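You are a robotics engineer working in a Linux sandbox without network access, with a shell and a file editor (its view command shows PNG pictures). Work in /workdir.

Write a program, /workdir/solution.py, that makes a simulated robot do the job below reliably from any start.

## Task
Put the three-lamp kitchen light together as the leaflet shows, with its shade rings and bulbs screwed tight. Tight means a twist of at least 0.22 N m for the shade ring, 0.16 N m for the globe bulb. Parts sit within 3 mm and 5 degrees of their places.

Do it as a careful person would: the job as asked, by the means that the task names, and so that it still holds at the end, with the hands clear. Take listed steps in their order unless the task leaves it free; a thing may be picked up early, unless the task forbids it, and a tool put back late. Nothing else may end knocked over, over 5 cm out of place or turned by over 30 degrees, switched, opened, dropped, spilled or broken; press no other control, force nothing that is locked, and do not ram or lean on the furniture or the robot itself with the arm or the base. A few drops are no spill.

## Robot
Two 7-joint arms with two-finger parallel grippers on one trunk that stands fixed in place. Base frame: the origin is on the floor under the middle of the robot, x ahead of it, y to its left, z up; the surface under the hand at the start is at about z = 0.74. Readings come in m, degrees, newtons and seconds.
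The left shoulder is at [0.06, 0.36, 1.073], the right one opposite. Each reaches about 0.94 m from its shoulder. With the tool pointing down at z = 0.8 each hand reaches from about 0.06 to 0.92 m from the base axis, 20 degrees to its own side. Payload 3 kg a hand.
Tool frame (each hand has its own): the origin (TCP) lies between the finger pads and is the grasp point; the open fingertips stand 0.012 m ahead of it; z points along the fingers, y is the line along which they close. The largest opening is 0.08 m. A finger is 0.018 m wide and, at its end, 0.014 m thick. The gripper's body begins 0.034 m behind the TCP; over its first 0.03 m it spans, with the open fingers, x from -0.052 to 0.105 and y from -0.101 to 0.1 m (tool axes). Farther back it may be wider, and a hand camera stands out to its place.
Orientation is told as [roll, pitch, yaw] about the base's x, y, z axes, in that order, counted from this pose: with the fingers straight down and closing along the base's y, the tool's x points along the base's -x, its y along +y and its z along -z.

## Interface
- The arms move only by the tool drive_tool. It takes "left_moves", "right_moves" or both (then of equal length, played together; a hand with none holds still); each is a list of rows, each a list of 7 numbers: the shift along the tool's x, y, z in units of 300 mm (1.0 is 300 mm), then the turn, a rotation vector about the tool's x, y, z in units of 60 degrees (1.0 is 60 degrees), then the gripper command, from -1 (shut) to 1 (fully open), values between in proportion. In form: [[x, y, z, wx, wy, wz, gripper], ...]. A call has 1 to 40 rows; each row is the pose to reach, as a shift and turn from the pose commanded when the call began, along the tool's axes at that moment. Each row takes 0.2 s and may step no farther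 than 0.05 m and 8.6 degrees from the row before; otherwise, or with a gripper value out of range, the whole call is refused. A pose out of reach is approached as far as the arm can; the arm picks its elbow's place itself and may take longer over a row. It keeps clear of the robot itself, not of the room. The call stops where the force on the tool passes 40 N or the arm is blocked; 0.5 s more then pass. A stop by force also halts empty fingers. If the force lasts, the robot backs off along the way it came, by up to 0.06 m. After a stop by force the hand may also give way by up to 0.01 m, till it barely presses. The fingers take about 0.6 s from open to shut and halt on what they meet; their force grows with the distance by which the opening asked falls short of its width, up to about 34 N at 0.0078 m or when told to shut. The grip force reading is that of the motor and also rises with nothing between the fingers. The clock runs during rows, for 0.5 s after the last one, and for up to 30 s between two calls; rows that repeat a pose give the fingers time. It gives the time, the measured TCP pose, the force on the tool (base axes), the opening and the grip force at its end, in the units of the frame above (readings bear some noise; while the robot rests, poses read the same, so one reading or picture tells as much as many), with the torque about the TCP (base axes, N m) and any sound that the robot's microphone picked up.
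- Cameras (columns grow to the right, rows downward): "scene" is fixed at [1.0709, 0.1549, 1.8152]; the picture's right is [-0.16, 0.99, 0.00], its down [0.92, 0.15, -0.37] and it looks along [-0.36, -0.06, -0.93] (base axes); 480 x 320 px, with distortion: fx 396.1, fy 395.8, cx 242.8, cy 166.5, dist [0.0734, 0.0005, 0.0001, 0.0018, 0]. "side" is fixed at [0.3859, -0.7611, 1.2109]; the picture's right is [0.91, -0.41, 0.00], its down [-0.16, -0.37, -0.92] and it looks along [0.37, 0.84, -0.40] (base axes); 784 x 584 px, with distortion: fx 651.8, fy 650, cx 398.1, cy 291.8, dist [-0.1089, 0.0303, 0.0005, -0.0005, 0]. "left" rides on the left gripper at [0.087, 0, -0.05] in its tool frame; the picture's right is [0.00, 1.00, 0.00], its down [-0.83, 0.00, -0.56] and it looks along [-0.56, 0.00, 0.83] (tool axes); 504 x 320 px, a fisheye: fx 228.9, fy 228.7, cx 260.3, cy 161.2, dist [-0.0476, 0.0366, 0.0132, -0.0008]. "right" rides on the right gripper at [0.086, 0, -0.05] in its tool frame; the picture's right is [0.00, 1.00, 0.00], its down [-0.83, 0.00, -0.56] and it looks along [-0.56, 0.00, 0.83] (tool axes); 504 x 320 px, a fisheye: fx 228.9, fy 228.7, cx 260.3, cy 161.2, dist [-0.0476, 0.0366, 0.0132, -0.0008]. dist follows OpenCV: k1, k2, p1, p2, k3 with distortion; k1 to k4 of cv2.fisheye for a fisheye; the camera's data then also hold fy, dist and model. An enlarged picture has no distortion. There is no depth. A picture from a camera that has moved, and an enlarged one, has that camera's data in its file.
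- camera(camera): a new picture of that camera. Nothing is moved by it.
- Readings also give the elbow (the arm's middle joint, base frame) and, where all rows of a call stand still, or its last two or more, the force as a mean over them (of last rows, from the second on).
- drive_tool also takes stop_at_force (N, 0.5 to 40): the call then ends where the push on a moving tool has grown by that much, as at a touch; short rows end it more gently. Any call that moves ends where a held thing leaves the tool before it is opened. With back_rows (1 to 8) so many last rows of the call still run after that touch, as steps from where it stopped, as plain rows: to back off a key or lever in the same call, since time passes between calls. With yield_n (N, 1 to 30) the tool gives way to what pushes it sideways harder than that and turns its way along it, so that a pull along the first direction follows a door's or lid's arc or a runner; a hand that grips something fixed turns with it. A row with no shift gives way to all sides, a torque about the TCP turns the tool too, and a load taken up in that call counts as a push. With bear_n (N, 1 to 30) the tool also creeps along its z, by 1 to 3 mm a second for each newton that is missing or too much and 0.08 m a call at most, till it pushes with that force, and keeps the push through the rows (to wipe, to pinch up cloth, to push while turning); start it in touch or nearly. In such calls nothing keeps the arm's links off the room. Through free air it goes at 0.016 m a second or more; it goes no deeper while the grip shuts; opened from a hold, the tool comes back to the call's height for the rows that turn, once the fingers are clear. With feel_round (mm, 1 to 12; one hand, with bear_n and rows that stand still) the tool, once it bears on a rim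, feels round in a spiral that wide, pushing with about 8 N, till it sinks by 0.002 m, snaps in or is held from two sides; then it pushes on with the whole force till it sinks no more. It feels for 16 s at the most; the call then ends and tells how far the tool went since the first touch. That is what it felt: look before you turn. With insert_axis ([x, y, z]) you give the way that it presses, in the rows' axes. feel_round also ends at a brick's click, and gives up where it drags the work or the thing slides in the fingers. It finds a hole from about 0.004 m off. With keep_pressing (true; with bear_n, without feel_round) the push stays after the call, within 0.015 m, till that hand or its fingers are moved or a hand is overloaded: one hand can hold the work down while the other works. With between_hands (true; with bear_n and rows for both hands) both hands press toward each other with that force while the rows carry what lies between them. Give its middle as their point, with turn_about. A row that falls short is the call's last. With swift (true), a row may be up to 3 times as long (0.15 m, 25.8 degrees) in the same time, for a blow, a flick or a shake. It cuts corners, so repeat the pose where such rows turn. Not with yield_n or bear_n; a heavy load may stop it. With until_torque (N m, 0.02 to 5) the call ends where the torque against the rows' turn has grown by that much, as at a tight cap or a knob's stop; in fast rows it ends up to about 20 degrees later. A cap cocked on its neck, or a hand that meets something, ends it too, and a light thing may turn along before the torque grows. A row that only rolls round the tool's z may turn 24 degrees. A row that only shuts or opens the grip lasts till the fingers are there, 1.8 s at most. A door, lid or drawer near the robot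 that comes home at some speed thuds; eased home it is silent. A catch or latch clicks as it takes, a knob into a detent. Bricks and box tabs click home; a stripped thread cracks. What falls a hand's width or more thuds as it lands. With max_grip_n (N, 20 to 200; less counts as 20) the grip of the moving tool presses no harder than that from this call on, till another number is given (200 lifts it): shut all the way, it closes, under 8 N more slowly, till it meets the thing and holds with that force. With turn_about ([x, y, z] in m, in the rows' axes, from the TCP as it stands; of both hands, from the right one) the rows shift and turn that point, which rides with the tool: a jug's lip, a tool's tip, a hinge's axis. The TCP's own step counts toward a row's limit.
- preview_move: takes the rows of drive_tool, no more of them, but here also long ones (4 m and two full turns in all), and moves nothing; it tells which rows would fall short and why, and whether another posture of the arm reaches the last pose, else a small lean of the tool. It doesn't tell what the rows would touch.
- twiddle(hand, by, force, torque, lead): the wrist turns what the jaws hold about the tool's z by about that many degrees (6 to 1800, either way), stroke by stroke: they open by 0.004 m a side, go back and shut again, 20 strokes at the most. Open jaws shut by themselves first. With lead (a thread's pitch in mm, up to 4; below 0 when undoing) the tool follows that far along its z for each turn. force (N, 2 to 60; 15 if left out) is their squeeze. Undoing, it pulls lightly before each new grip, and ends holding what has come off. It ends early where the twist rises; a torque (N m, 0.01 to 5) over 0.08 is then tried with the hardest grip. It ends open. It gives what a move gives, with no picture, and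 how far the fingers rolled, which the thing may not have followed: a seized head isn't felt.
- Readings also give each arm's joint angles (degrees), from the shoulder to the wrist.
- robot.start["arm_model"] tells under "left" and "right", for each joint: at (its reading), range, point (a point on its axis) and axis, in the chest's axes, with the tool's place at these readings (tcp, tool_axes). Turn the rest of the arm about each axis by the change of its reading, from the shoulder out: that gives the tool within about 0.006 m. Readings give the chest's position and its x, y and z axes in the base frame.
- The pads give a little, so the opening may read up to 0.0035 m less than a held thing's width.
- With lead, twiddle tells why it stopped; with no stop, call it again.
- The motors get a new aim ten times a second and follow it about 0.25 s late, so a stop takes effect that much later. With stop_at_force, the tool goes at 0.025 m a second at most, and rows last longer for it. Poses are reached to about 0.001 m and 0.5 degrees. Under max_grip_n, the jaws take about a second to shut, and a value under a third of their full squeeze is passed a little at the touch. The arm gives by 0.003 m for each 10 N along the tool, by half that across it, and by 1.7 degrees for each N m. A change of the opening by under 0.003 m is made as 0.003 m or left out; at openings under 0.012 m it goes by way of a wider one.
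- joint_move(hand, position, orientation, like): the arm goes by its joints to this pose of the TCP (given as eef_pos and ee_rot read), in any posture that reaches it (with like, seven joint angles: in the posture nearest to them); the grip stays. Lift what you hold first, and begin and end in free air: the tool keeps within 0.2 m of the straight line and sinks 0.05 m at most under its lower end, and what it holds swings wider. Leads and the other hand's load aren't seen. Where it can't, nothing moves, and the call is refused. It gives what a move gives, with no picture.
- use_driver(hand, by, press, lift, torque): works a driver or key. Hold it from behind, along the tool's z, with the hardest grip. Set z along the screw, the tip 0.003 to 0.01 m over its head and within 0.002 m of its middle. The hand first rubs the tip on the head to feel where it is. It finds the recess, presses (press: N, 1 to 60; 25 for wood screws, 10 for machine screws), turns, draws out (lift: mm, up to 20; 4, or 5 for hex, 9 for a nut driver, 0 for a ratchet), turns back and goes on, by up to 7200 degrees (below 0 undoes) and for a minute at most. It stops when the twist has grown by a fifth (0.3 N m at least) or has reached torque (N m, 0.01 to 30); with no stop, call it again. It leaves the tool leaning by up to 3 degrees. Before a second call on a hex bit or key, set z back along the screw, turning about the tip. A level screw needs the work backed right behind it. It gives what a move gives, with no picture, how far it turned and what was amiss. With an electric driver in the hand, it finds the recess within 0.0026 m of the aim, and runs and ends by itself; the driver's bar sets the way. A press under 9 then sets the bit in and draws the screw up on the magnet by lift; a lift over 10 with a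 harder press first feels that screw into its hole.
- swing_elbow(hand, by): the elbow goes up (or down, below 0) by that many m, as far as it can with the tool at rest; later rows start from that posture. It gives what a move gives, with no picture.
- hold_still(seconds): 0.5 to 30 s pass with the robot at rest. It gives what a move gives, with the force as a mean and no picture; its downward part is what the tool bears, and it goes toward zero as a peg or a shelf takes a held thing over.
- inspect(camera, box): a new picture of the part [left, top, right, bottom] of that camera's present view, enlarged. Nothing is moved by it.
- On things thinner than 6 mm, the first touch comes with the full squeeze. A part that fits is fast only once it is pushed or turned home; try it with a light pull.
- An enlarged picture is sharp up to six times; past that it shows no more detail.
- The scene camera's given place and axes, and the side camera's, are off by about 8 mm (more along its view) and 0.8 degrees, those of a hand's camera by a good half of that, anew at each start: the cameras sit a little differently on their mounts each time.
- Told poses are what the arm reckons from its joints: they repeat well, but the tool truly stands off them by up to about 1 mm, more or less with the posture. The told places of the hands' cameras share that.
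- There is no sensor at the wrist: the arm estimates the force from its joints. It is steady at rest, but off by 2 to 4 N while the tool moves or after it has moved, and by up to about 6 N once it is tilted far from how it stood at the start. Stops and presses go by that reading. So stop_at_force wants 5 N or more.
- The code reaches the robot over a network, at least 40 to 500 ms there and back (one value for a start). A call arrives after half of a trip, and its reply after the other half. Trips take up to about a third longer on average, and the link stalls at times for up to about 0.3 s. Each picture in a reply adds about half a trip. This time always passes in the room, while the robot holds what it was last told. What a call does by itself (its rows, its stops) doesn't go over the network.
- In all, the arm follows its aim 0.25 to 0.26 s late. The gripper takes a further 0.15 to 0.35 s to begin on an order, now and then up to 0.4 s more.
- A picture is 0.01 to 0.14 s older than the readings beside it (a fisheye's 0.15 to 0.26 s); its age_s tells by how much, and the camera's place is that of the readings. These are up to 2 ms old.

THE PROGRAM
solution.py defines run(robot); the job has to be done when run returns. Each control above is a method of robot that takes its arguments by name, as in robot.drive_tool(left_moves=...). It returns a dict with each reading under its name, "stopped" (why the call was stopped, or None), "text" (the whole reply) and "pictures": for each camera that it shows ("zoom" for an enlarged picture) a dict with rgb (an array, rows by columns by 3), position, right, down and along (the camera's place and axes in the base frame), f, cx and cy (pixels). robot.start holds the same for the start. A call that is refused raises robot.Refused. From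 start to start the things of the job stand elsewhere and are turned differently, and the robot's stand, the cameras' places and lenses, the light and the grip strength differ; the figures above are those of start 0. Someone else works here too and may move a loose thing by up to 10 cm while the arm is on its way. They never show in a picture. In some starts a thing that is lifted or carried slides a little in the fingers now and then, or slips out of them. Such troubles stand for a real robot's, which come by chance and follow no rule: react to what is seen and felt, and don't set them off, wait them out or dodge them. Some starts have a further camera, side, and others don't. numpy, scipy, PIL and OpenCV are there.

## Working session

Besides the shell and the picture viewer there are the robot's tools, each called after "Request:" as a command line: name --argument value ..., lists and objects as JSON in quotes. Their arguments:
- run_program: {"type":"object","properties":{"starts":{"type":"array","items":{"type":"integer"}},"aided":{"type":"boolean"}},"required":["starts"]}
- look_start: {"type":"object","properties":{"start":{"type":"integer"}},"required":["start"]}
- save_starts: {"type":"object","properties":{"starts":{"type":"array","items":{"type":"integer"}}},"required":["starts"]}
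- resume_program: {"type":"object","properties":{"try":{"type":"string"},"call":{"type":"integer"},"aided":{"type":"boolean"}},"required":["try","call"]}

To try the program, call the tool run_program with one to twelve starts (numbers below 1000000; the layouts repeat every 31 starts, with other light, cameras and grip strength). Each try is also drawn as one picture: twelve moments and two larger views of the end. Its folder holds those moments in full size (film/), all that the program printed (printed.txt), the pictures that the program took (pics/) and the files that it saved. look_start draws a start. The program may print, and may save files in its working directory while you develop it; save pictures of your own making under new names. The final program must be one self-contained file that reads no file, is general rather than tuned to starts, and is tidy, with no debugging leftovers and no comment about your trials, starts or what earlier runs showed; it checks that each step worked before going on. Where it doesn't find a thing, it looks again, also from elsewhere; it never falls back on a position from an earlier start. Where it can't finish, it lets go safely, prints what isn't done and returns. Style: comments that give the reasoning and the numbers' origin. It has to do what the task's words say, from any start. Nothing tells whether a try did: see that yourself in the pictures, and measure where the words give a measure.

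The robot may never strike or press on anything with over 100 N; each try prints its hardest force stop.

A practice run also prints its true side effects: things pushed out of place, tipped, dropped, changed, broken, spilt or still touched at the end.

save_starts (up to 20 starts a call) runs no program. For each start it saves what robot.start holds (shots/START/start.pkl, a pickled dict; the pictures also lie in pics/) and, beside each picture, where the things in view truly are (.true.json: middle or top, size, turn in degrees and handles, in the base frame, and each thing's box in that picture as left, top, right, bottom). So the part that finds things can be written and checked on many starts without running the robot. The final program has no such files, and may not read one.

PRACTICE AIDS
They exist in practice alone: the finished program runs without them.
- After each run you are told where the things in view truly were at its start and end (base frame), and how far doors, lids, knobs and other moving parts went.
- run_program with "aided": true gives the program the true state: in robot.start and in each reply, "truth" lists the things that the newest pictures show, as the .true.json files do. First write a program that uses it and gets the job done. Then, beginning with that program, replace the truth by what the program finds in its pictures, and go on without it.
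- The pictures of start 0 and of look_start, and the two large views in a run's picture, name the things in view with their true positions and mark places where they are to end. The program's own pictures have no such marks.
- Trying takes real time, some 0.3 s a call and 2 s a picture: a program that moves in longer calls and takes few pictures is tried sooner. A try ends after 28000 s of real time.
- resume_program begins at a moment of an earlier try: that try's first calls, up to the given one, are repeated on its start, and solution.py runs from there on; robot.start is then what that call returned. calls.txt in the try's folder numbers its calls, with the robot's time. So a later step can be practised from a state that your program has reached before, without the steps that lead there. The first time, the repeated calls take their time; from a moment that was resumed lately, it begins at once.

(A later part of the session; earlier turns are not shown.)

View /workdir/tmp/m1.png

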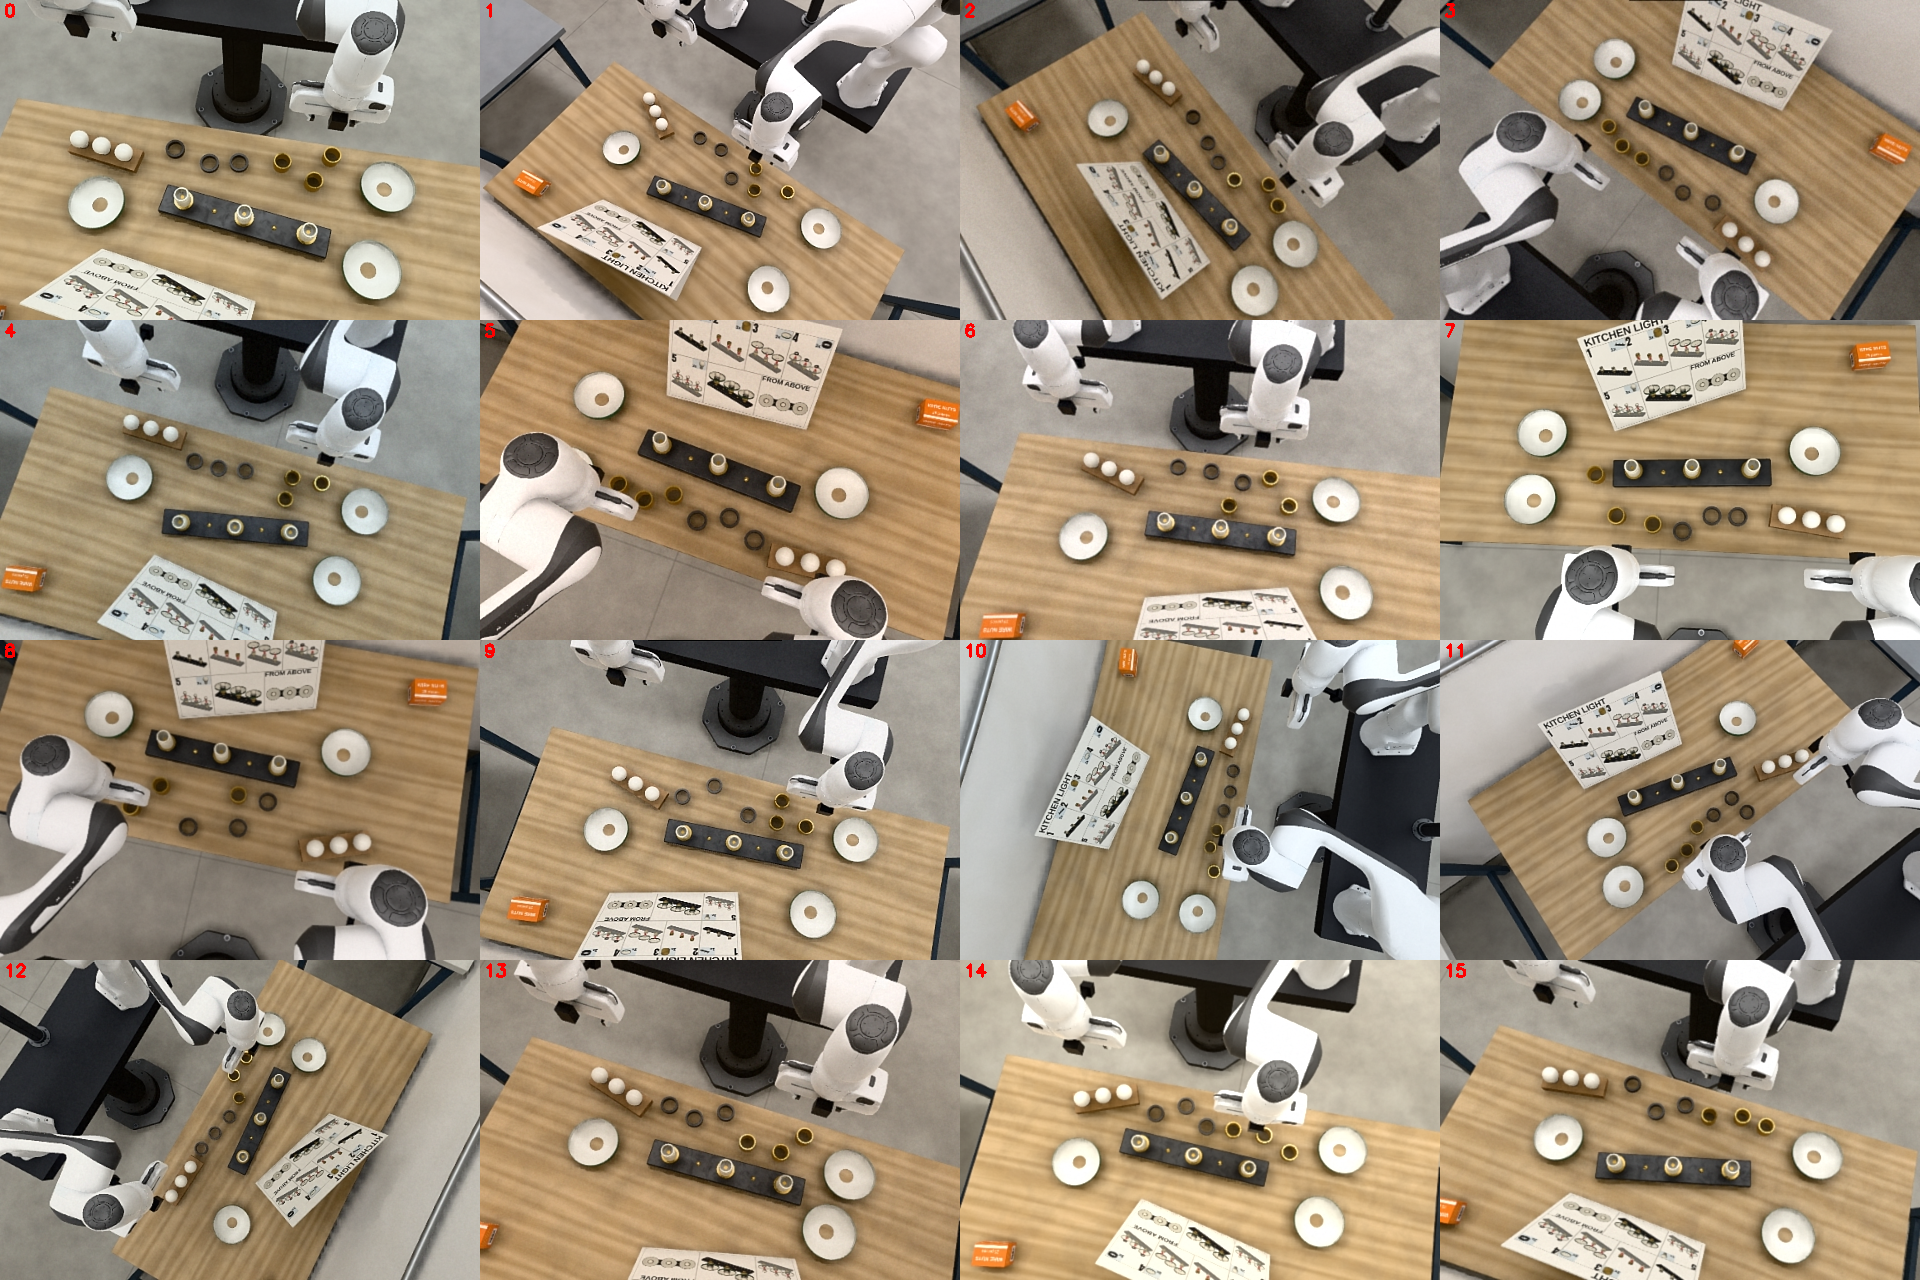

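View /workdir/tmp/m2.png

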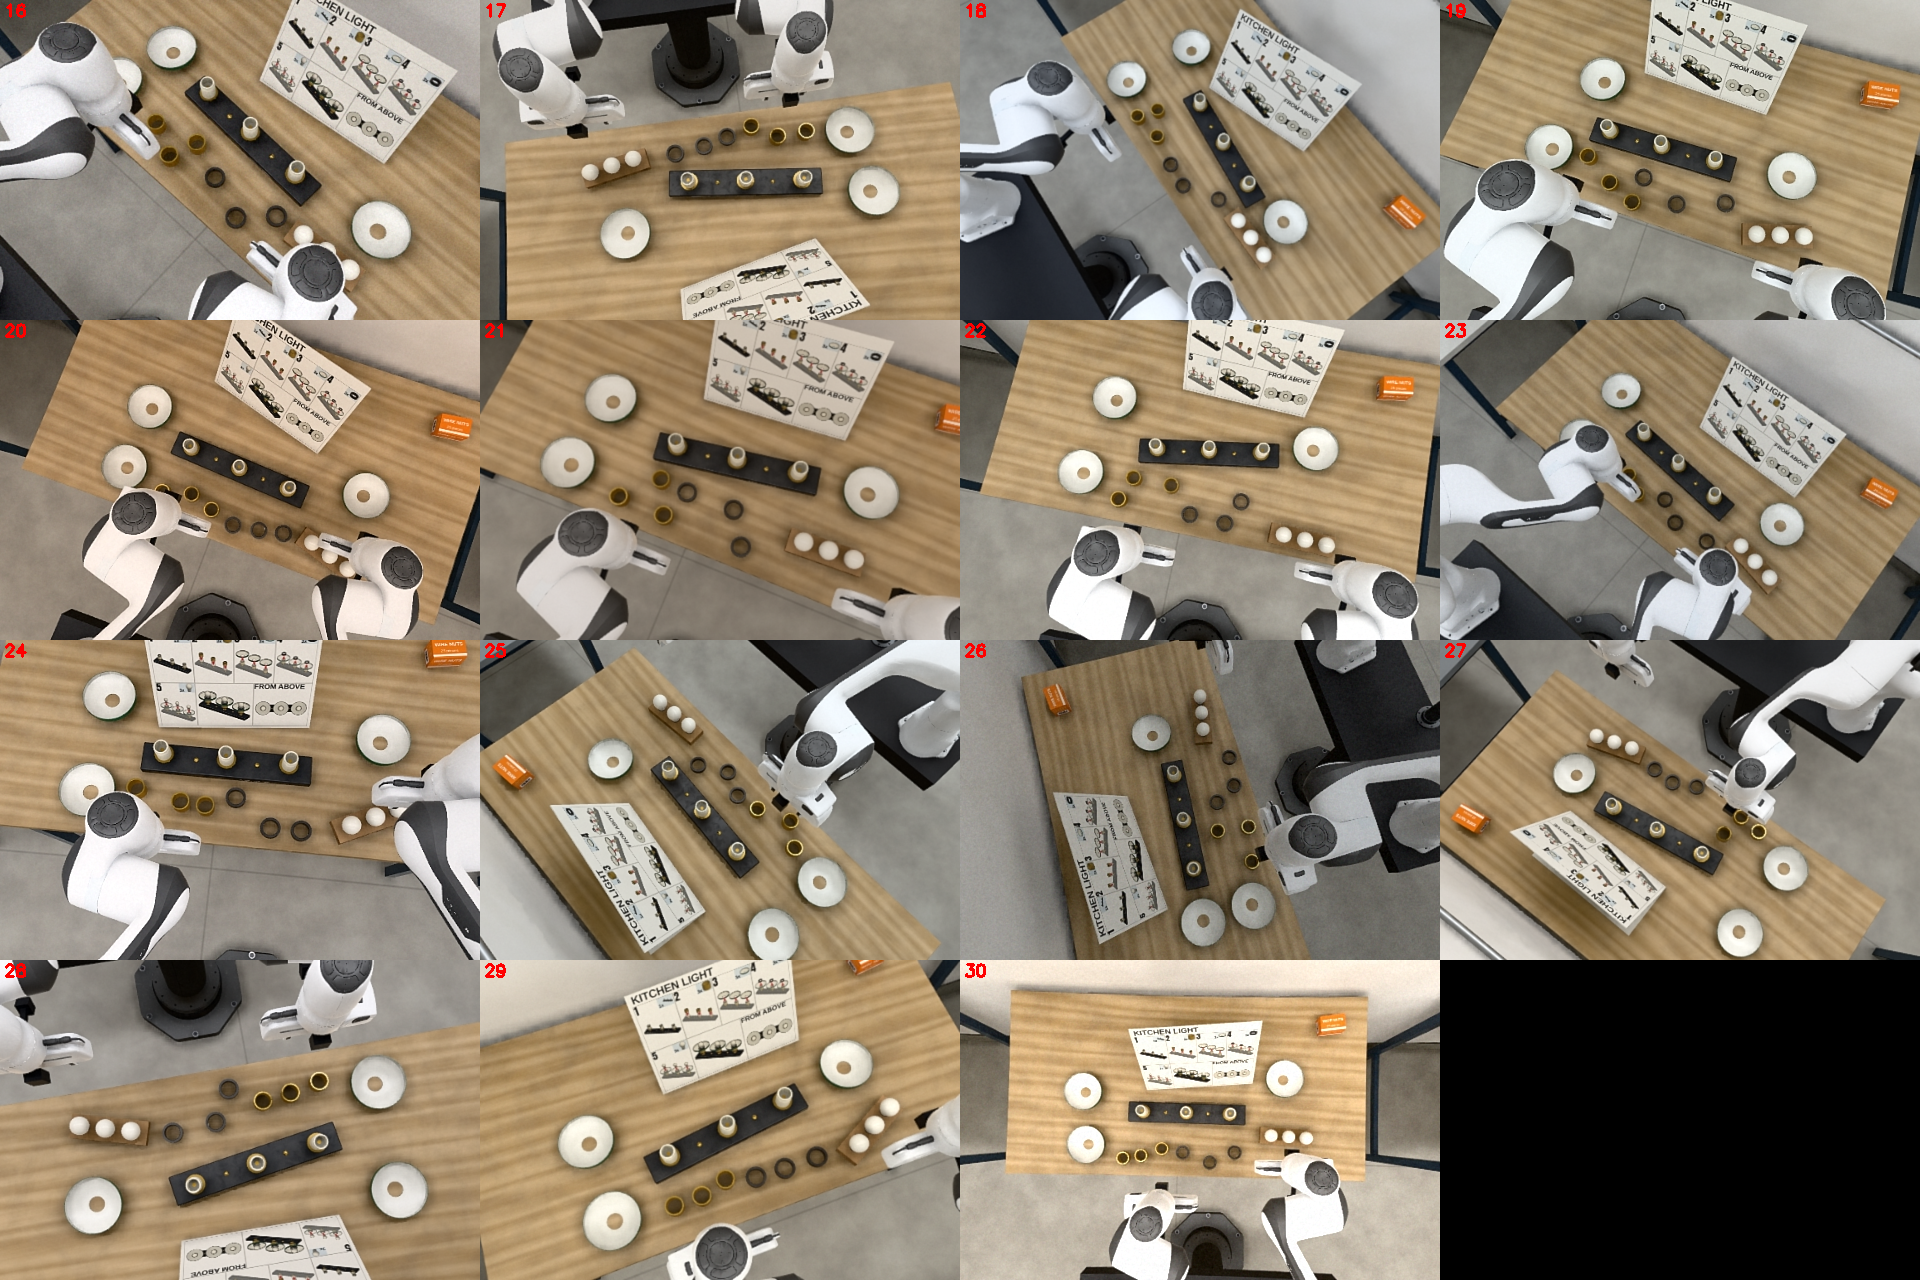

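View /workdir/tmp/a.png

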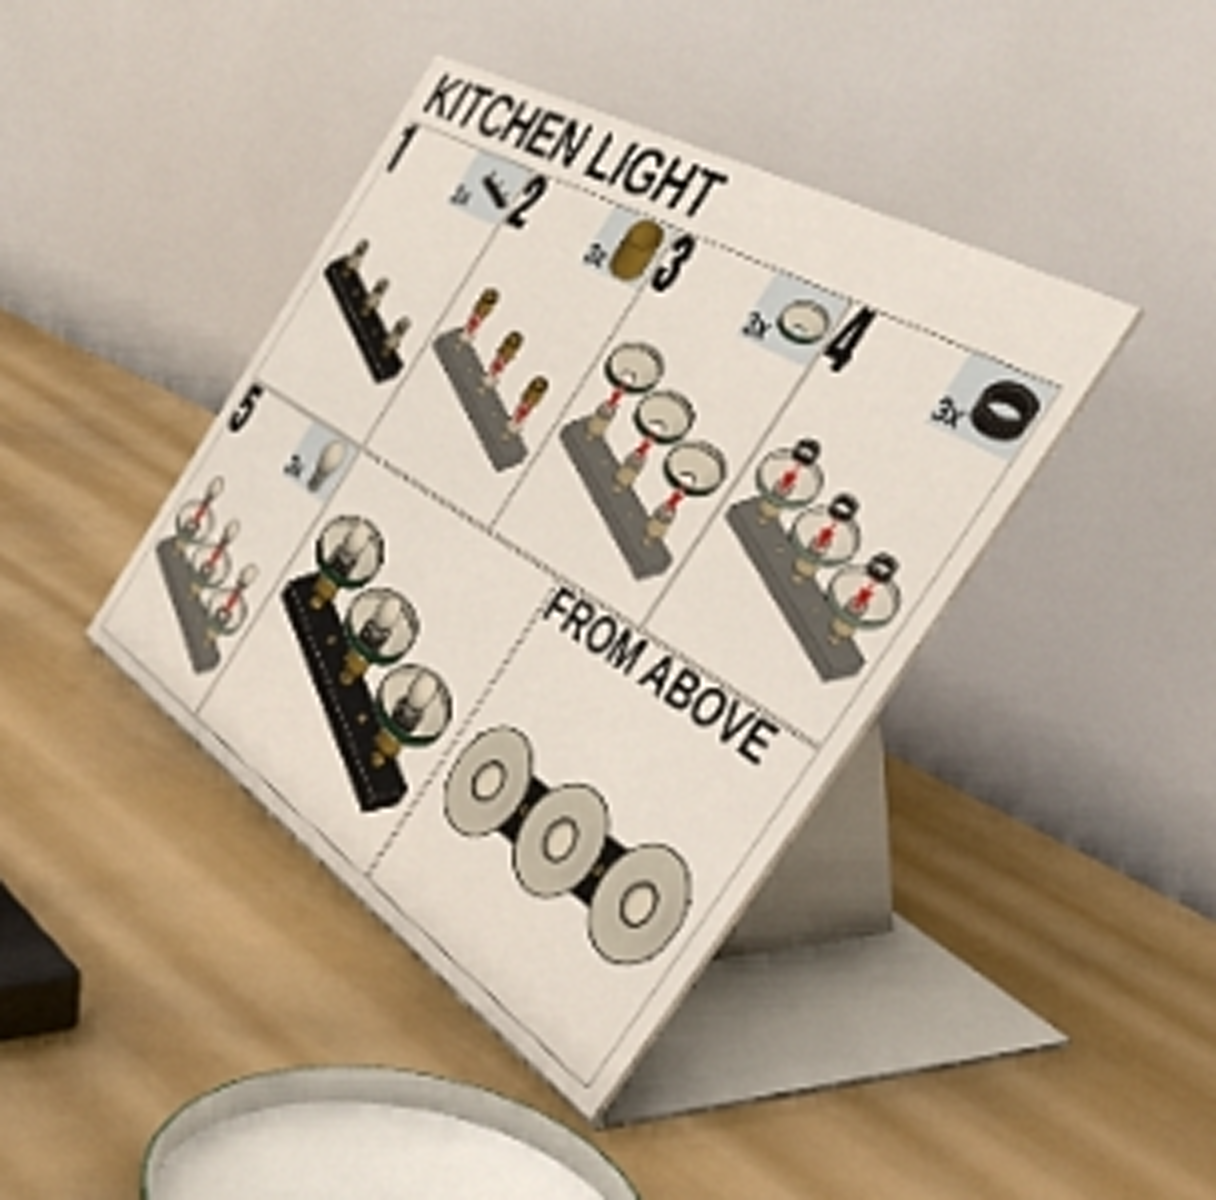

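```bash
cd /workdir; cat > dev/stats.py <<'E'
import json,pickle,glob,numpy as np
np.set_printoptions(precision=3,suppress=True,linewidth=200)
def truth(i):
    T={}
    for f in glob.glob(f'shots/{i}/pics/*.true.json'):
        for t in json.load(open(f))['things']:
            T[(t['name'],tuple(t['centre']))]=t
    return list(T.values())
if __name__=='__main__':
  from collections import defaultdict
  A=defaultdict(list)
  for i in range(31):
    s=pickle.load(open(f'shots/{i}/start.pkl','rb'))
    T=truth(i)
    print(i,len(T),'L',s['left_eef_pos'],s['left_ee_rot'],'R',s['right_eef_pos'],s['right_ee_rot'],'chest',s['chest position'], list(s['pictures']))
    for n in ['three-lamp light bar','barn shade','brass sleeve','shade ring','globe bulb','bulb holder card']:
        L=[t for t in T if t['name']==n]
        print('    ',n[-8:],[(t['centre'][0],t['centre'][1]) for t in L],L[0]['size'],L[0]['foot_top_z'],L[0]['yaw'])
        A[n]+=[t['centre'] for t in L]
    print('   other',[t for t in T if t['name'] not in A])
  for n in A: print(n,np.min(A[n],0),np.max(A[n],0))
E
python3 dev/stats.py
```

```text
0 14 L [0.6121, 0.2947, 1.0171] [0.0, 0.0, 0.0] R [0.535, -0.2437, 1.0991] [0.0, 0.0, 0.0] chest [0.0001, -0.0001, 1.0731] ['scene', 'right', 'left', 'side']
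     ight bar [(0.808, 0.13)] [0.46, 0.08, 0.105] [0.74, 0.845] -97.0
     rn shade [(0.654, 0.502), (0.882, 0.467), (0.824, -0.265)] [0.145, 0.145, 0.034] [0.74, 0.774] -98.0
     s sleeve [(0.586, 0.347), (0.67, 0.304), (0.627, 0.211)] [0.048, 0.048, 0.035] [0.74, 0.775] -84.0
     ade ring [(0.643, 0.09), (0.658, 0.007), (0.631, -0.099)] [0.054, 0.054, 0.016] [0.74, 0.756] -109.0
     obe bulb [(0.683, -0.223), (0.674, -0.287), (0.665, -0.352)] [0.047, 0.047, 0.077] [0.744, 0.821] -98.0
     der card [(0.674, -0.287)] [0.2, 0.064, 0.024] [0.74, 0.764] -98.0
   other []
1 14 L [0.6381, 0.2117, 1.0204] [0.1, 0.0, 0.1] R [0.4899, -0.2429, 1.0807] [0.0, 0.0, 0.0] chest [-0.0, -0.0, 1.0728] ['scene', 'right', 'left', 'side']
     ight bar [(0.831, 0.129)] [0.46, 0.08, 0.105] [0.74, 0.845] -75.0
     rn shade [(0.654, 0.519), (0.935, 0.474), (0.839, -0.28)] [0.145, 0.145, 0.034] [0.74, 0.774] -108.0
     s sleeve [(0.61, 0.352), (0.677, 0.246), (0.602, 0.203)] [0.048, 0.048, 0.035] [0.74, 0.775] -105.0
     ade ring [(0.684, 0.145), (0.61, 0.041), (0.619, -0.06)] [0.054, 0.054, 0.016] [0.74, 0.756] -96.0
     obe bulb [(0.675, -0.204), (0.645, -0.261), (0.615, -0.319)] [0.047, 0.047, 0.077] [0.744, 0.821] -118.0
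     der card [(0.645, -0.261)] [0.2, 0.064, 0.024] [0.74, 0.764] -118.0
   other []
2 14 L [0.5996, 0.3028, 1.0099] [0.0, -0.1, 0.0] R [0.5582, -0.2092, 1.0182] [0.0, 0.0, -0.2] chest [-0.0, 0.0002, 1.073] ['scene', 'right', 'left', 'side']
     ight bar [(0.811, 0.134)] [0.46, 0.08, 0.105] [0.74, 0.845] -83.0
     rn shade [(0.649, 0.462), (0.843, 0.493), (0.901, -0.269)] [0.145, 0.145, 0.034] [0.74, 0.774] -93.0
     s sleeve [(0.615, 0.335), (0.593, 0.262), (0.677, 0.18)] [0.048, 0.048, 0.035] [0.74, 0.775] -91.0
     ade ring [(0.678, 0.092), (0.665, 0.012), (0.649, -0.101)] [0.054, 0.054, 0.016] [0.74, 0.756] -87.0
     obe bulb [(0.667, -0.224), (0.679, -0.288), (0.691, -0.352)] [0.047, 0.047, 0.077] [0.744, 0.821] -79.0
     der card [(0.679, -0.288)] [0.2, 0.064, 0.024] [0.74, 0.764] -79.0
   other []
3 14 L [0.5021, 0.2301, 1.064] [0.0, 0.0, 0.0] R [0.5058, -0.1787, 1.0768] [-0.1, 0.0, 0.1] chest [-0.0001, 0.0001, 1.073] ['scene', 'right', 'left', 'side']
     ight bar [(0.788, 0.097)] [0.46, 0.08, 0.105] [0.74, 0.845] -79.0
     rn shade [(0.653, 0.47), (0.841, 0.471), (0.778, -0.26)] [0.145, 0.145, 0.034] [0.74, 0.774] -82.0
     s sleeve [(0.641, 0.334), (0.616, 0.256), (0.622, 0.176)] [0.048, 0.048, 0.035] [0.74, 0.775] -89.0
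     ade ring [(0.634, 0.084), (0.616, -0.001), (0.649, -0.1)] [0.054, 0.054, 0.016] [0.74, 0.756] -89.0
     obe bulb [(0.61, -0.19), (0.605, -0.255), (0.6, -0.32)] [0.047, 0.047, 0.077] [0.744, 0.821] -94.0
     der card [(0.605, -0.255)] [0.2, 0.064, 0.024] [0.74, 0.764] -94.0
   other []
4 14 L [0.5877, 0.2863, 1.0202] [0.0, 0.0, 0.0] R [0.5483, -0.1889, 1.0431] [0.0, 0.0, -0.1] chest [0.0002, -0.0001, 1.0729] ['scene', 'right', 'left', 'side']
     ight bar [(0.83, 0.12)] [0.46, 0.08, 0.105] [0.74, 0.845] -80.0
     rn shade [(0.673, 0.495), (0.9, 0.459), (0.766, -0.246)] [0.145, 0.145, 0.034] [0.74, 0.774] -94.0
     s sleeve [(0.622, 0.347), (0.629, 0.253), (0.702, 0.248)] [0.048, 0.048, 0.035] [0.74, 0.775] -113.0
     ade ring [(0.644, 0.101), (0.659, 0.015), (0.658, -0.067)] [0.054, 0.054, 0.016] [0.74, 0.756] -72.0
     obe bulb [(0.602, -0.155), (0.6, -0.22), (0.599, -0.285)] [0.047, 0.047, 0.077] [0.744, 0.821] -91.0
     der card [(0.6, -0.22)] [0.2, 0.064, 0.024] [0.74, 0.764] -91.0
   other []
5 14 L [0.5569, 0.2629, 1.0552] [0.0, 0.1, -0.1] R [0.5112, -0.2058, 1.0363] [0.0, 0.0, 0.0] chest [-0.0001, 0.0002, 1.0731] ['scene', 'right', 'left', 'side']
     ight bar [(0.785, 0.079)] [0.46, 0.08, 0.105] [0.74, 0.845] -92.0
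     rn shade [(0.638, 0.464), (0.879, 0.474), (0.831, -0.259)] [0.145, 0.145, 0.034] [0.74, 0.774] -83.0
     s sleeve [(0.654, 0.321), (0.637, 0.24), (0.676, 0.17)] [0.048, 0.048, 0.035] [0.74, 0.775] -91.0
     ade ring [(0.633, 0.087), (0.669, 0.006), (0.633, -0.077)] [0.054, 0.054, 0.016] [0.74, 0.756] -108.0
     obe bulb [(0.612, -0.161), (0.619, -0.225), (0.626, -0.29)] [0.047, 0.047, 0.077] [0.744, 0.821] -84.0
     der card [(0.619, -0.225)] [0.2, 0.064, 0.024] [0.74, 0.764] -84.0
   other []
6 14 L [0.6184, 0.1895, 1.0464] [0.0, 0.0, 0.0] R [0.5631, -0.2991, 0.9997] [0.0, 0.1, 0.0] chest [0.0, 0.0001, 1.0732] ['scene', 'right', 'left', 'side']
     ight bar [(0.809, 0.119)] [0.46, 0.08, 0.105] [0.74, 0.845] -90.0
     rn shade [(0.663, 0.463), (0.936, 0.49), (0.871, -0.29)] [0.145, 0.145, 0.034] [0.74, 0.774] -78.0
     s sleeve [(0.702, 0.322), (0.616, 0.259), (0.723, 0.138)] [0.048, 0.048, 0.035] [0.74, 0.775] -79.0
     ade ring [(0.634, 0.175), (0.608, 0.069), (0.605, -0.042)] [0.054, 0.054, 0.016] [0.74, 0.756] -79.0
     obe bulb [(0.678, -0.19), (0.657, -0.251), (0.635, -0.312)] [0.047, 0.047, 0.077] [0.744, 0.821] -110.0
     der card [(0.657, -0.251)] [0.2, 0.064, 0.024] [0.74, 0.764] -110.0
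   other []
7 14 L [0.4789, 0.1906, 1.0671] [-0.1, 0.1, 0.1] R [0.4865, -0.257, 1.058] [0.0, 0.0, 0.0] chest [-0.0001, -0.0002, 1.0729] ['scene', 'right', 'left', 'side']
     ight bar [(0.763, 0.065)] [0.46, 0.08, 0.105] [0.74, 0.845] -87.0
     rn shade [(0.664, 0.52), (0.862, 0.508), (0.839, -0.286)] [0.145, 0.145, 0.034] [0.74, 0.774] -76.0
     s sleeve [(0.745, 0.344), (0.627, 0.273), (0.607, 0.168)] [0.048, 0.048, 0.035] [0.74, 0.775] -79.0
     ade ring [(0.592, 0.085), (0.641, 0.002), (0.641, -0.072)] [0.054, 0.054, 0.016] [0.74, 0.756] -85.0
     obe bulb [(0.645, -0.2), (0.636, -0.264), (0.628, -0.329)] [0.047, 0.047, 0.077] [0.744, 0.821] -97.0
     der card [(0.636, -0.264)] [0.2, 0.064, 0.024] [0.74, 0.764] -97.0
   other []
8 14 L [0.6126, 0.3064, 1.0315] [0.0, 0.0, 0.0] R [0.5093, -0.2208, 1.092] [0.1, 0.1, -0.2] chest [-0.0001, -0.0002, 1.073] ['scene', 'right', 'left', 'side']
     ight bar [(0.822, 0.108)] [0.46, 0.08, 0.105] [0.74, 0.845] -91.0
     rn shade [(0.655, 0.508), (0.883, 0.468), (0.909, -0.246)] [0.145, 0.145, 0.034] [0.74, 0.774] -79.0
     s sleeve [(0.623, 0.337), (0.702, 0.268), (0.72, 0.039)] [0.048, 0.048, 0.035] [0.74, 0.775] -120.0
     ade ring [(0.6, 0.164), (0.627, 0.021), (0.721, -0.05)] [0.054, 0.054, 0.016] [0.74, 0.756] -82.0
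     obe bulb [(0.609, -0.202), (0.631, -0.263), (0.653, -0.324)] [0.047, 0.047, 0.077] [0.744, 0.821] -70.0
     der card [(0.631, -0.263)] [0.2, 0.064, 0.024] [0.74, 0.764] -70.0
   other []
9 14 L [0.6173, 0.3191, 1.0009] [0.0, 0.0, 0.0] R [0.4514, -0.2443, 1.0831] [0.0, 0.0, 0.0] chest [-0.0001, -0.0001, 1.073] ['scene', 'right', 'left', 'side']
     ight bar [(0.779, 0.125)] [0.46, 0.08, 0.105] [0.74, 0.845] -86.0
     rn shade [(0.665, 0.505), (0.929, 0.42), (0.84, -0.295)] [0.145, 0.145, 0.034] [0.74, 0.774] -88.0
     s sleeve [(0.665, 0.342), (0.6, 0.247), (0.676, 0.247)] [0.048, 0.048, 0.035] [0.74, 0.775] -116.0
     ade ring [(0.673, 0.149), (0.603, 0.012), (0.668, -0.085)] [0.054, 0.054, 0.016] [0.74, 0.756] -114.0
     obe bulb [(0.691, -0.175), (0.672, -0.238), (0.654, -0.3)] [0.047, 0.047, 0.077] [0.744, 0.821] -106.0
     der card [(0.672, -0.238)] [0.2, 0.064, 0.024] [0.74, 0.764] -106.0
   other []
10 14 L [0.5888, 0.2025, 1.0605] [0.0, 0.0, 0.0] R [0.4961, -0.2463, 1.0789] [0.2, 0.1, -0.3] chest [-0.0001, 0.0, 1.073] ['scene', 'right', 'left', 'side']
     ight bar [(0.779, 0.07)] [0.46, 0.08, 0.105] [0.74, 0.845] -99.0
     rn shade [(0.646, 0.499), (0.873, 0.492), (0.777, -0.298)] [0.145, 0.145, 0.034] [0.74, 0.774] -89.0
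     s sleeve [(0.615, 0.331), (0.648, 0.242), (0.635, 0.168)] [0.048, 0.048, 0.035] [0.74, 0.775] -112.0
     ade ring [(0.621, 0.084), (0.61, 0.0), (0.615, -0.089)] [0.054, 0.054, 0.016] [0.74, 0.756] -84.0
     obe bulb [(0.65, -0.186), (0.636, -0.25), (0.621, -0.313)] [0.047, 0.047, 0.077] [0.744, 0.821] -103.0
     der card [(0.636, -0.25)] [0.2, 0.064, 0.024] [0.74, 0.764] -103.0
   other []
11 14 L [0.5255, 0.2255, 1.0136] [0.0, 0.0, 0.0] R [0.5616, -0.1731, 1.0449] [0.0, 0.0, 0.0] chest [0.0001, -0.0, 1.073] ['scene', 'right', 'left', 'side']
     ight bar [(0.825, 0.138)] [0.46, 0.08, 0.105] [0.74, 0.845] -107.0
     rn shade [(0.644, 0.511), (0.823, 0.461), (0.901, -0.214)] [0.145, 0.145, 0.034] [0.74, 0.774] -99.0
     s sleeve [(0.598, 0.334), (0.61, 0.257), (0.654, 0.178)] [0.048, 0.048, 0.035] [0.74, 0.775] -109.0
     ade ring [(0.655, 0.097), (0.664, 0.002), (0.588, -0.01)] [0.054, 0.054, 0.016] [0.74, 0.756] -98.0
     obe bulb [(0.671, -0.167), (0.65, -0.228), (0.629, -0.29)] [0.047, 0.047, 0.077] [0.744, 0.821] -109.0
     der card [(0.65, -0.228)] [0.2, 0.064, 0.024] [0.74, 0.764] -109.0
   other []
12 14 L [0.6414, 0.2777, 1.002] [0.0, 0.1, -0.1] R [0.6279, -0.2531, 1.0713] [0.0, 0.0, 0.0] chest [-0.0, 0.0001, 1.073] ['scene', 'right', 'left', 'side']
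     ight bar [(0.803, 0.134)] [0.46, 0.08, 0.105] [0.74, 0.845] -86.0
     rn shade [(0.651, 0.487), (0.852, 0.47), (0.903, -0.28)] [0.145, 0.145, 0.034] [0.74, 0.774] -96.0
     s sleeve [(0.629, 0.336), (0.62, 0.245), (0.684, 0.173)] [0.048, 0.048, 0.035] [0.74, 0.775] -85.0
     ade ring [(0.686, 0.088), (0.667, -0.001), (0.649, -0.083)] [0.054, 0.054, 0.016] [0.74, 0.756] -75.0
     obe bulb [(0.655, -0.163), (0.65, -0.228), (0.646, -0.293)] [0.047, 0.047, 0.077] [0.744, 0.821] -94.0
     der card [(0.65, -0.228)] [0.2, 0.064, 0.024] [0.74, 0.764] -94.0
   other []
13 14 L [0.6197, 0.2992, 1.0852] [0.0, 0.0, 0.0] R [0.584, -0.258, 1.0863] [0.0, 0.0, -0.1] chest [-0.0001, 0.0, 1.0731] ['scene', 'right', 'left', 'side']
     ight bar [(0.771, 0.142)] [0.46, 0.08, 0.105] [0.74, 0.845] -87.0
     rn shade [(0.668, 0.481), (0.84, 0.462), (0.81, -0.254)] [0.145, 0.145, 0.034] [0.74, 0.774] -83.0
     s sleeve [(0.597, 0.333), (0.668, 0.279), (0.669, 0.177)] [0.048, 0.048, 0.035] [0.74, 0.775] -91.0
     ade ring [(0.594, 0.085), (0.643, -0.001), (0.626, -0.089)] [0.054, 0.054, 0.016] [0.74, 0.756] -78.0
     obe bulb [(0.651, -0.185), (0.634, -0.247), (0.617, -0.31)] [0.047, 0.047, 0.077] [0.744, 0.821] -105.0
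     der card [(0.634, -0.247)] [0.2, 0.064, 0.024] [0.74, 0.764] -105.0
   other []
14 14 L [0.6568, 0.2029, 1.0405] [0.0, 0.0, 0.0] R [0.5648, -0.2175, 1.0855] [0.0, 0.0, 0.0] chest [-0.0, 0.0, 1.073] ['scene', 'right', 'left', 'side']
     ight bar [(0.761, 0.064)] [0.46, 0.08, 0.105] [0.74, 0.845] -93.0
     rn shade [(0.655, 0.504), (0.879, 0.463), (0.84, -0.285)] [0.145, 0.145, 0.034] [0.74, 0.774] -99.0
     s sleeve [(0.693, 0.349), (0.655, 0.265), (0.656, 0.169)] [0.048, 0.048, 0.035] [0.74, 0.775] -55.0
     ade ring [(0.658, 0.085), (0.604, 0.008), (0.646, -0.082)] [0.054, 0.054, 0.016] [0.74, 0.756] -103.0
     obe bulb [(0.607, -0.183), (0.629, -0.244), (0.651, -0.305)] [0.047, 0.047, 0.077] [0.744, 0.821] -70.0
     der card [(0.629, -0.244)] [0.2, 0.064, 0.024] [0.74, 0.764] -70.0
   other []
15 14 L [0.6285, 0.2011, 1.0261] [0.0, 0.0, 0.0] R [0.5577, -0.2622, 1.0456] [0.0, 0.0, 0.0] chest [-0.0001, -0.0001, 1.0728] ['scene', 'right', 'left', 'side']
     ight bar [(0.832, 0.125)] [0.46, 0.08, 0.105] [0.74, 0.845] -75.0
     rn shade [(0.657, 0.515), (0.905, 0.484), (0.848, -0.236)] [0.145, 0.145, 0.034] [0.74, 0.774] -89.0
     s sleeve [(0.617, 0.351), (0.608, 0.274), (0.638, 0.176)] [0.048, 0.048, 0.035] [0.74, 0.775] -74.0
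     ade ring [(0.621, 0.093), (0.671, 0.011), (0.606, -0.093)] [0.054, 0.054, 0.016] [0.74, 0.756] -93.0
     obe bulb [(0.655, -0.203), (0.666, -0.267), (0.677, -0.331)] [0.047, 0.047, 0.077] [0.744, 0.821] -80.0
     der card [(0.666, -0.267)] [0.2, 0.064, 0.024] [0.74, 0.764] -80.0
   other []
16 14 L [0.5315, 0.2195, 1.0709] [0.0, 0.0, 0.0] R [0.5281, -0.2221, 1.0188] [0.0, 0.0, -0.1] chest [-0.0001, 0.0, 1.0731] ['scene', 'right', 'left', 'side']
     ight bar [(0.794, 0.117)] [0.46, 0.08, 0.105] [0.74, 0.845] -94.0
     rn shade [(0.671, 0.515), (0.851, 0.476), (0.82, -0.294)] [0.145, 0.145, 0.034] [0.74, 0.774] -97.0
     s sleeve [(0.652, 0.336), (0.608, 0.24), (0.682, 0.211)] [0.048, 0.048, 0.035] [0.74, 0.775] -72.0
     ade ring [(0.648, 0.112), (0.604, -0.004), (0.676, -0.079)] [0.054, 0.054, 0.016] [0.74, 0.756] -76.0
     obe bulb [(0.674, -0.163), (0.678, -0.228), (0.682, -0.293)] [0.047, 0.047, 0.077] [0.744, 0.821] -86.0
     der card [(0.678, -0.228)] [0.2, 0.064, 0.024] [0.74, 0.764] -86.0
   other []
17 14 L [0.5981, 0.2371, 0.9984] [0.0, 0.0, 0.0] R [0.6163, -0.241, 1.0298] [0.0, 0.0, 0.0] chest [-0.0, 0.0002, 1.0731] ['scene', 'right', 'left', 'side']
     ight bar [(0.77, 0.124)] [0.46, 0.08, 0.105] [0.74, 0.845] -97.0
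     rn shade [(0.655, 0.46), (0.846, 0.491), (0.872, -0.244)] [0.145, 0.145, 0.034] [0.74, 0.774] -81.0
     s sleeve [(0.64, 0.331), (0.644, 0.243), (0.601, 0.167)] [0.048, 0.048, 0.035] [0.74, 0.775] -90.0
     ade ring [(0.619, 0.09), (0.639, 0.014), (0.65, -0.077)] [0.054, 0.054, 0.016] [0.74, 0.756] -91.0
     obe bulb [(0.66, -0.196), (0.672, -0.26), (0.684, -0.324)] [0.047, 0.047, 0.077] [0.744, 0.821] -79.0
     der card [(0.672, -0.26)] [0.2, 0.064, 0.024] [0.74, 0.764] -79.0
   other []
18 14 L [0.4892, 0.2268, 1.0454] [0.0, 0.0, -0.1] R [0.504, -0.2471, 0.9983] [-0.1, 0.0, 0.2] chest [0.0001, 0.0001, 1.0731] ['scene', 'right', 'left', 'side']
     ight bar [(0.795, 0.075)] [0.46, 0.08, 0.105] [0.74, 0.845] -96.0
     rn shade [(0.656, 0.489), (0.927, 0.461), (0.808, -0.258)] [0.145, 0.145, 0.034] [0.74, 0.774] -108.0
     s sleeve [(0.609, 0.342), (0.682, 0.322), (0.625, 0.238)] [0.048, 0.048, 0.035] [0.74, 0.775] -88.0
     ade ring [(0.607, 0.129), (0.601, 0.042), (0.673, -0.07)] [0.054, 0.054, 0.016] [0.74, 0.756] -72.0
     obe bulb [(0.679, -0.167), (0.68, -0.232), (0.681, -0.297)] [0.047, 0.047, 0.077] [0.744, 0.821] -89.0
     der card [(0.68, -0.232)] [0.2, 0.064, 0.024] [0.74, 0.764] -89.0
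   other []
19 14 L [0.5134, 0.2195, 1.0904] [0.0, 0.0, 0.0] R [0.5132, -0.2695, 1.0285] [0.0, 0.0, 0.0] chest [-0.0001, 0.0001, 1.073] ['scene', 'right', 'left', 'side']
     ight bar [(0.769, 0.136)] [0.46, 0.08, 0.105] [0.74, 0.845] -89.0
     rn shade [(0.663, 0.468), (0.926, 0.393), (0.809, -0.261)] [0.145, 0.145, 0.034] [0.74, 0.774] -86.0
     s sleeve [(0.674, 0.345), (0.617, 0.253), (0.583, 0.168)] [0.048, 0.048, 0.035] [0.74, 0.775] -94.0
     ade ring [(0.666, 0.163), (0.62, 0.04), (0.67, -0.1)] [0.054, 0.054, 0.016] [0.74, 0.756] -91.0
     obe bulb [(0.607, -0.205), (0.625, -0.268), (0.643, -0.33)] [0.047, 0.047, 0.077] [0.744, 0.821] -74.0
     der card [(0.625, -0.268)] [0.2, 0.064, 0.024] [0.74, 0.764] -74.0
   other []
20 14 L [0.5898, 0.2199, 1.0687] [0.0, 0.0, -0.1] R [0.6591, -0.2285, 0.9996] [0.0, 0.0, 0.0] chest [-0.0001, -0.0001, 1.0729] ['scene', 'right', 'left', 'side']
     ight bar [(0.784, 0.129)] [0.46, 0.08, 0.105] [0.74, 0.845] -93.0
     rn shade [(0.662, 0.478), (0.874, 0.475), (0.844, -0.275)] [0.145, 0.145, 0.034] [0.74, 0.774] -79.0
     s sleeve [(0.629, 0.335), (0.655, 0.245), (0.631, 0.167)] [0.048, 0.048, 0.035] [0.74, 0.775] -90.0
     ade ring [(0.608, 0.086), (0.622, 0.002), (0.64, -0.075)] [0.054, 0.054, 0.016] [0.74, 0.756] -95.0
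     obe bulb [(0.645, -0.161), (0.627, -0.224), (0.609, -0.286)] [0.047, 0.047, 0.077] [0.744, 0.821] -106.0
     der card [(0.627, -0.224)] [0.2, 0.064, 0.024] [0.74, 0.764] -106.0
   other []
21 14 L [0.4751, 0.1971, 0.995] [0.0, 0.0, 0.0] R [0.5327, -0.2971, 1.1006] [0.0, 0.1, 0.0] chest [0.0, 0.0001, 1.0728] ['scene', 'right', 'left', 'side']
     ight bar [(0.806, 0.07)] [0.46, 0.08, 0.105] [0.74, 0.845] -82.0
     rn shade [(0.635, 0.497), (0.85, 0.47), (0.858, -0.294)] [0.145, 0.145, 0.034] [0.74, 0.774] -87.0
     s sleeve [(0.6, 0.33), (0.685, 0.245), (0.597, 0.198)] [0.048, 0.048, 0.035] [0.74, 0.775] -71.0
     ade ring [(0.681, 0.167), (0.683, 0.031), (0.596, -0.023)] [0.054, 0.054, 0.016] [0.74, 0.756] -74.0
     obe bulb [(0.662, -0.167), (0.665, -0.232), (0.667, -0.297)] [0.047, 0.047, 0.077] [0.744, 0.821] -88.0
     der card [(0.665, -0.232)] [0.2, 0.064, 0.024] [0.74, 0.764] -88.0
   other []
22 14 L [0.4862, 0.2162, 1.0613] [0.0, 0.0, 0.0] R [0.5147, -0.2572, 1.0119] [0.0, 0.1, 0.1] chest [0.0001, -0.0001, 1.0729] ['scene', 'right', 'left', 'side']
     ight bar [(0.815, 0.1)] [0.46, 0.08, 0.105] [0.74, 0.845] -81.0
     rn shade [(0.671, 0.491), (0.936, 0.443), (0.894, -0.235)] [0.145, 0.145, 0.034] [0.74, 0.774] -94.0
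     s sleeve [(0.609, 0.353), (0.685, 0.322), (0.685, 0.198)] [0.048, 0.048, 0.035] [0.74, 0.775] -63.0
     ade ring [(0.606, 0.121), (0.601, 0.005), (0.68, -0.034)] [0.054, 0.054, 0.016] [0.74, 0.756] -85.0
     obe bulb [(0.6, -0.175), (0.598, -0.24), (0.595, -0.305)] [0.047, 0.047, 0.077] [0.744, 0.821] -92.0
     der card [(0.598, -0.24)] [0.2, 0.064, 0.024] [0.74, 0.764] -92.0
   other []
23 14 L [0.5572, 0.1799, 1.0347] [0.0, 0.0, 0.0] R [0.5044, -0.2052, 1.0828] [0.0, 0.0, 0.0] chest [0.0, 0.0001, 1.073] ['scene', 'right', 'left', 'side']
     ight bar [(0.782, 0.128)] [0.46, 0.08, 0.105] [0.74, 0.845] -94.0
     rn shade [(0.647, 0.468), (0.88, 0.484), (0.846, -0.264)] [0.145, 0.145, 0.034] [0.74, 0.774] -98.0
     s sleeve [(0.67, 0.345), (0.652, 0.242), (0.62, 0.176)] [0.048, 0.048, 0.035] [0.74, 0.775] -87.0
     ade ring [(0.668, 0.094), (0.628, 0.014), (0.645, -0.108)] [0.054, 0.054, 0.016] [0.74, 0.756] -115.0
     obe bulb [(0.695, -0.205), (0.684, -0.269), (0.672, -0.333)] [0.047, 0.047, 0.077] [0.744, 0.821] -100.0
     der card [(0.684, -0.269)] [0.2, 0.064, 0.024] [0.74, 0.764] -100.0
   other []
24 14 L [0.4863, 0.2466, 1.0082] [0.0, 0.0, 0.0] R [0.5943, -0.2539, 1.0939] [0.0, 0.0, 0.0] chest [0.0, -0.0001, 1.073] ['scene', 'right', 'left', 'side']
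     ight bar [(0.759, 0.13)] [0.46, 0.08, 0.105] [0.74, 0.845] -90.0
     rn shade [(0.649, 0.486), (0.92, 0.471), (0.863, -0.286)] [0.145, 0.145, 0.034] [0.74, 0.774] -95.0
     s sleeve [(0.666, 0.362), (0.64, 0.241), (0.635, 0.175)] [0.048, 0.048, 0.035] [0.74, 0.775] -85.0
     ade ring [(0.668, 0.097), (0.594, -0.001), (0.594, -0.083)] [0.054, 0.054, 0.016] [0.74, 0.756] -78.0
     obe bulb [(0.612, -0.202), (0.639, -0.261), (0.666, -0.32)] [0.047, 0.047, 0.077] [0.744, 0.821] -65.0
     der card [(0.639, -0.261)] [0.2, 0.064, 0.024] [0.74, 0.764] -65.0
   other []
25 14 L [0.6442, 0.2366, 0.9934] [0.0, 0.0, 0.0] R [0.5897, -0.3588, 1.0427] [0.0, 0.0, 0.0] chest [0.0, 0.0, 1.0728] ['scene', 'right', 'left', 'side']
     ight bar [(0.789, 0.062)] [0.46, 0.08, 0.105] [0.74, 0.845] -93.0
     rn shade [(0.67, 0.459), (0.881, 0.465), (0.886, -0.282)] [0.145, 0.145, 0.034] [0.74, 0.774] -87.0
     s sleeve [(0.656, 0.334), (0.604, 0.267), (0.651, 0.169)] [0.048, 0.048, 0.035] [0.74, 0.775] -79.0
     ade ring [(0.661, 0.088), (0.628, 0.007), (0.684, -0.08)] [0.054, 0.054, 0.016] [0.74, 0.756] -98.0
     obe bulb [(0.625, -0.191), (0.631, -0.256), (0.638, -0.32)] [0.047, 0.047, 0.077] [0.744, 0.821] -84.0
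     der card [(0.631, -0.256)] [0.2, 0.064, 0.024] [0.74, 0.764] -84.0
   other []
26 14 L [0.6192, 0.3152, 1.0803] [0.0, 0.0, -0.1] R [0.6021, -0.2467, 1.0897] [0.0, 0.1, 0.0] chest [-0.0, -0.0001, 1.073] ['scene', 'right', 'left', 'side']
     ight bar [(0.812, 0.128)] [0.46, 0.08, 0.105] [0.74, 0.845] -94.0
     rn shade [(0.669, 0.458), (0.84, 0.462), (0.837, -0.227)] [0.145, 0.145, 0.034] [0.74, 0.774] -96.0
     s sleeve [(0.629, 0.324), (0.709, 0.191), (0.602, 0.208)] [0.048, 0.048, 0.035] [0.74, 0.775] -80.0
     ade ring [(0.678, 0.089), (0.601, 0.046), (0.585, -0.062)] [0.054, 0.054, 0.016] [0.74, 0.756] -93.0
     obe bulb [(0.654, -0.175), (0.641, -0.238), (0.628, -0.302)] [0.047, 0.047, 0.077] [0.744, 0.821] -101.0
     der card [(0.641, -0.238)] [0.2, 0.064, 0.024] [0.74, 0.764] -101.0
   other []
27 14 L [0.631, 0.241, 0.9947] [0.0, 0.0, 0.0] R [0.5167, -0.2435, 1.0508] [0.0, 0.1, 0.0] chest [-0.0002, 0.0, 1.073] ['scene', 'right', 'left', 'side']
     ight bar [(0.807, 0.076)] [0.46, 0.08, 0.105] [0.74, 0.845] -82.0
     rn shade [(0.654, 0.484), (0.908, 0.479), (0.813, -0.278)] [0.145, 0.145, 0.034] [0.74, 0.774] -104.0
     s sleeve [(0.607, 0.347), (0.6, 0.272), (0.681, 0.258)] [0.048, 0.048, 0.035] [0.74, 0.775] -77.0
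     ade ring [(0.598, 0.086), (0.635, 0.009), (0.634, -0.07)] [0.054, 0.054, 0.016] [0.74, 0.756] -86.0
     obe bulb [(0.631, -0.166), (0.649, -0.228), (0.668, -0.291)] [0.047, 0.047, 0.077] [0.744, 0.821] -74.0
     der card [(0.649, -0.228)] [0.2, 0.064, 0.024] [0.74, 0.764] -74.0
   other []
28 14 L [0.5722, 0.2609, 1.0784] [0.0, 0.0, 0.0] R [0.5417, -0.2608, 1.0458] [-0.1, -0.1, 0.1] chest [-0.0001, 0.0, 1.073] ['scene', 'right', 'left', 'side']
     ight bar [(0.812, 0.123)] [0.46, 0.08, 0.105] [0.74, 0.845] -81.0
     rn shade [(0.657, 0.48), (0.944, 0.475), (0.843, -0.307)] [0.145, 0.145, 0.034] [0.74, 0.774] -82.0
     s sleeve [(0.627, 0.327), (0.644, 0.246), (0.653, 0.17)] [0.048, 0.048, 0.035] [0.74, 0.775] -93.0
     ade ring [(0.602, 0.087), (0.684, 0.037), (0.693, -0.081)] [0.054, 0.054, 0.016] [0.74, 0.756] -74.0
     obe bulb [(0.674, -0.179), (0.656, -0.241), (0.638, -0.304)] [0.047, 0.047, 0.077] [0.744, 0.821] -106.0
     der card [(0.656, -0.241)] [0.2, 0.064, 0.024] [0.74, 0.764] -106.0
   other []
29 14 L [0.4741, 0.2452, 1.0037] [-0.1, 0.0, 0.1] R [0.5318, -0.1909, 1.0479] [0.0, 0.0, 0.0] chest [0.0, 0.0001, 1.0732] ['scene', 'right', 'left', 'side']
     ight bar [(0.774, 0.126)] [0.46, 0.08, 0.105] [0.74, 0.845] -83.0
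     rn shade [(0.654, 0.476), (0.875, 0.485), (0.842, -0.25)] [0.145, 0.145, 0.034] [0.74, 0.774] -92.0
     s sleeve [(0.634, 0.32), (0.634, 0.246), (0.653, 0.175)] [0.048, 0.048, 0.035] [0.74, 0.775] -92.0
     ade ring [(0.635, 0.097), (0.631, 0.017), (0.63, -0.074)] [0.054, 0.054, 0.016] [0.74, 0.756] -98.0
     obe bulb [(0.619, -0.175), (0.65, -0.232), (0.681, -0.289)] [0.047, 0.047, 0.077] [0.744, 0.821] -62.0
     der card [(0.65, -0.232)] [0.2, 0.064, 0.024] [0.74, 0.764] -62.0
   other []
30 14 L [0.5148, 0.1403, 1.0351] [0.0, 0.0, 0.0] R [0.6187, -0.2203, 1.0349] [0.0, -0.1, 0.0] chest [-0.0002, 0.0001, 1.0731] ['scene', 'right', 'left', 'side']
     ight bar [(0.789, 0.096)] [0.46, 0.08, 0.105] [0.74, 0.845] -91.0
     rn shade [(0.659, 0.483), (0.865, 0.501), (0.93, -0.281)] [0.145, 0.145, 0.034] [0.74, 0.774] -77.0
     s sleeve [(0.61, 0.339), (0.621, 0.27), (0.649, 0.19)] [0.048, 0.048, 0.035] [0.74, 0.775] -96.0
     ade ring [(0.635, 0.11), (0.597, 0.003), (0.639, -0.094)] [0.054, 0.054, 0.016] [0.74, 0.756] -75.0
     obe bulb [(0.709, -0.226), (0.705, -0.291), (0.702, -0.356)] [0.047, 0.047, 0.077] [0.744, 0.821] -93.0
     der card [(0.705, -0.291)] [0.2, 0.064, 0.024] [0.74, 0.764] -93.0
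   other []
three-lamp light bar [0.759 0.062 0.793] [0.832 0.142 0.793]
barn shade [ 0.635 -0.307  0.757] [0.944 0.52  0.757]
brass sleeve [0.583 0.039 0.757] [0.745 0.362 0.757]
shade ring [ 0.585 -0.108  0.748] [0.721 0.175 0.748]
globe bulb [ 0.595 -0.356  0.783] [ 0.709 -0.155  0.783]
bulb holder card [ 0.598 -0.291  0.752] [ 0.705 -0.22   0.752]
```

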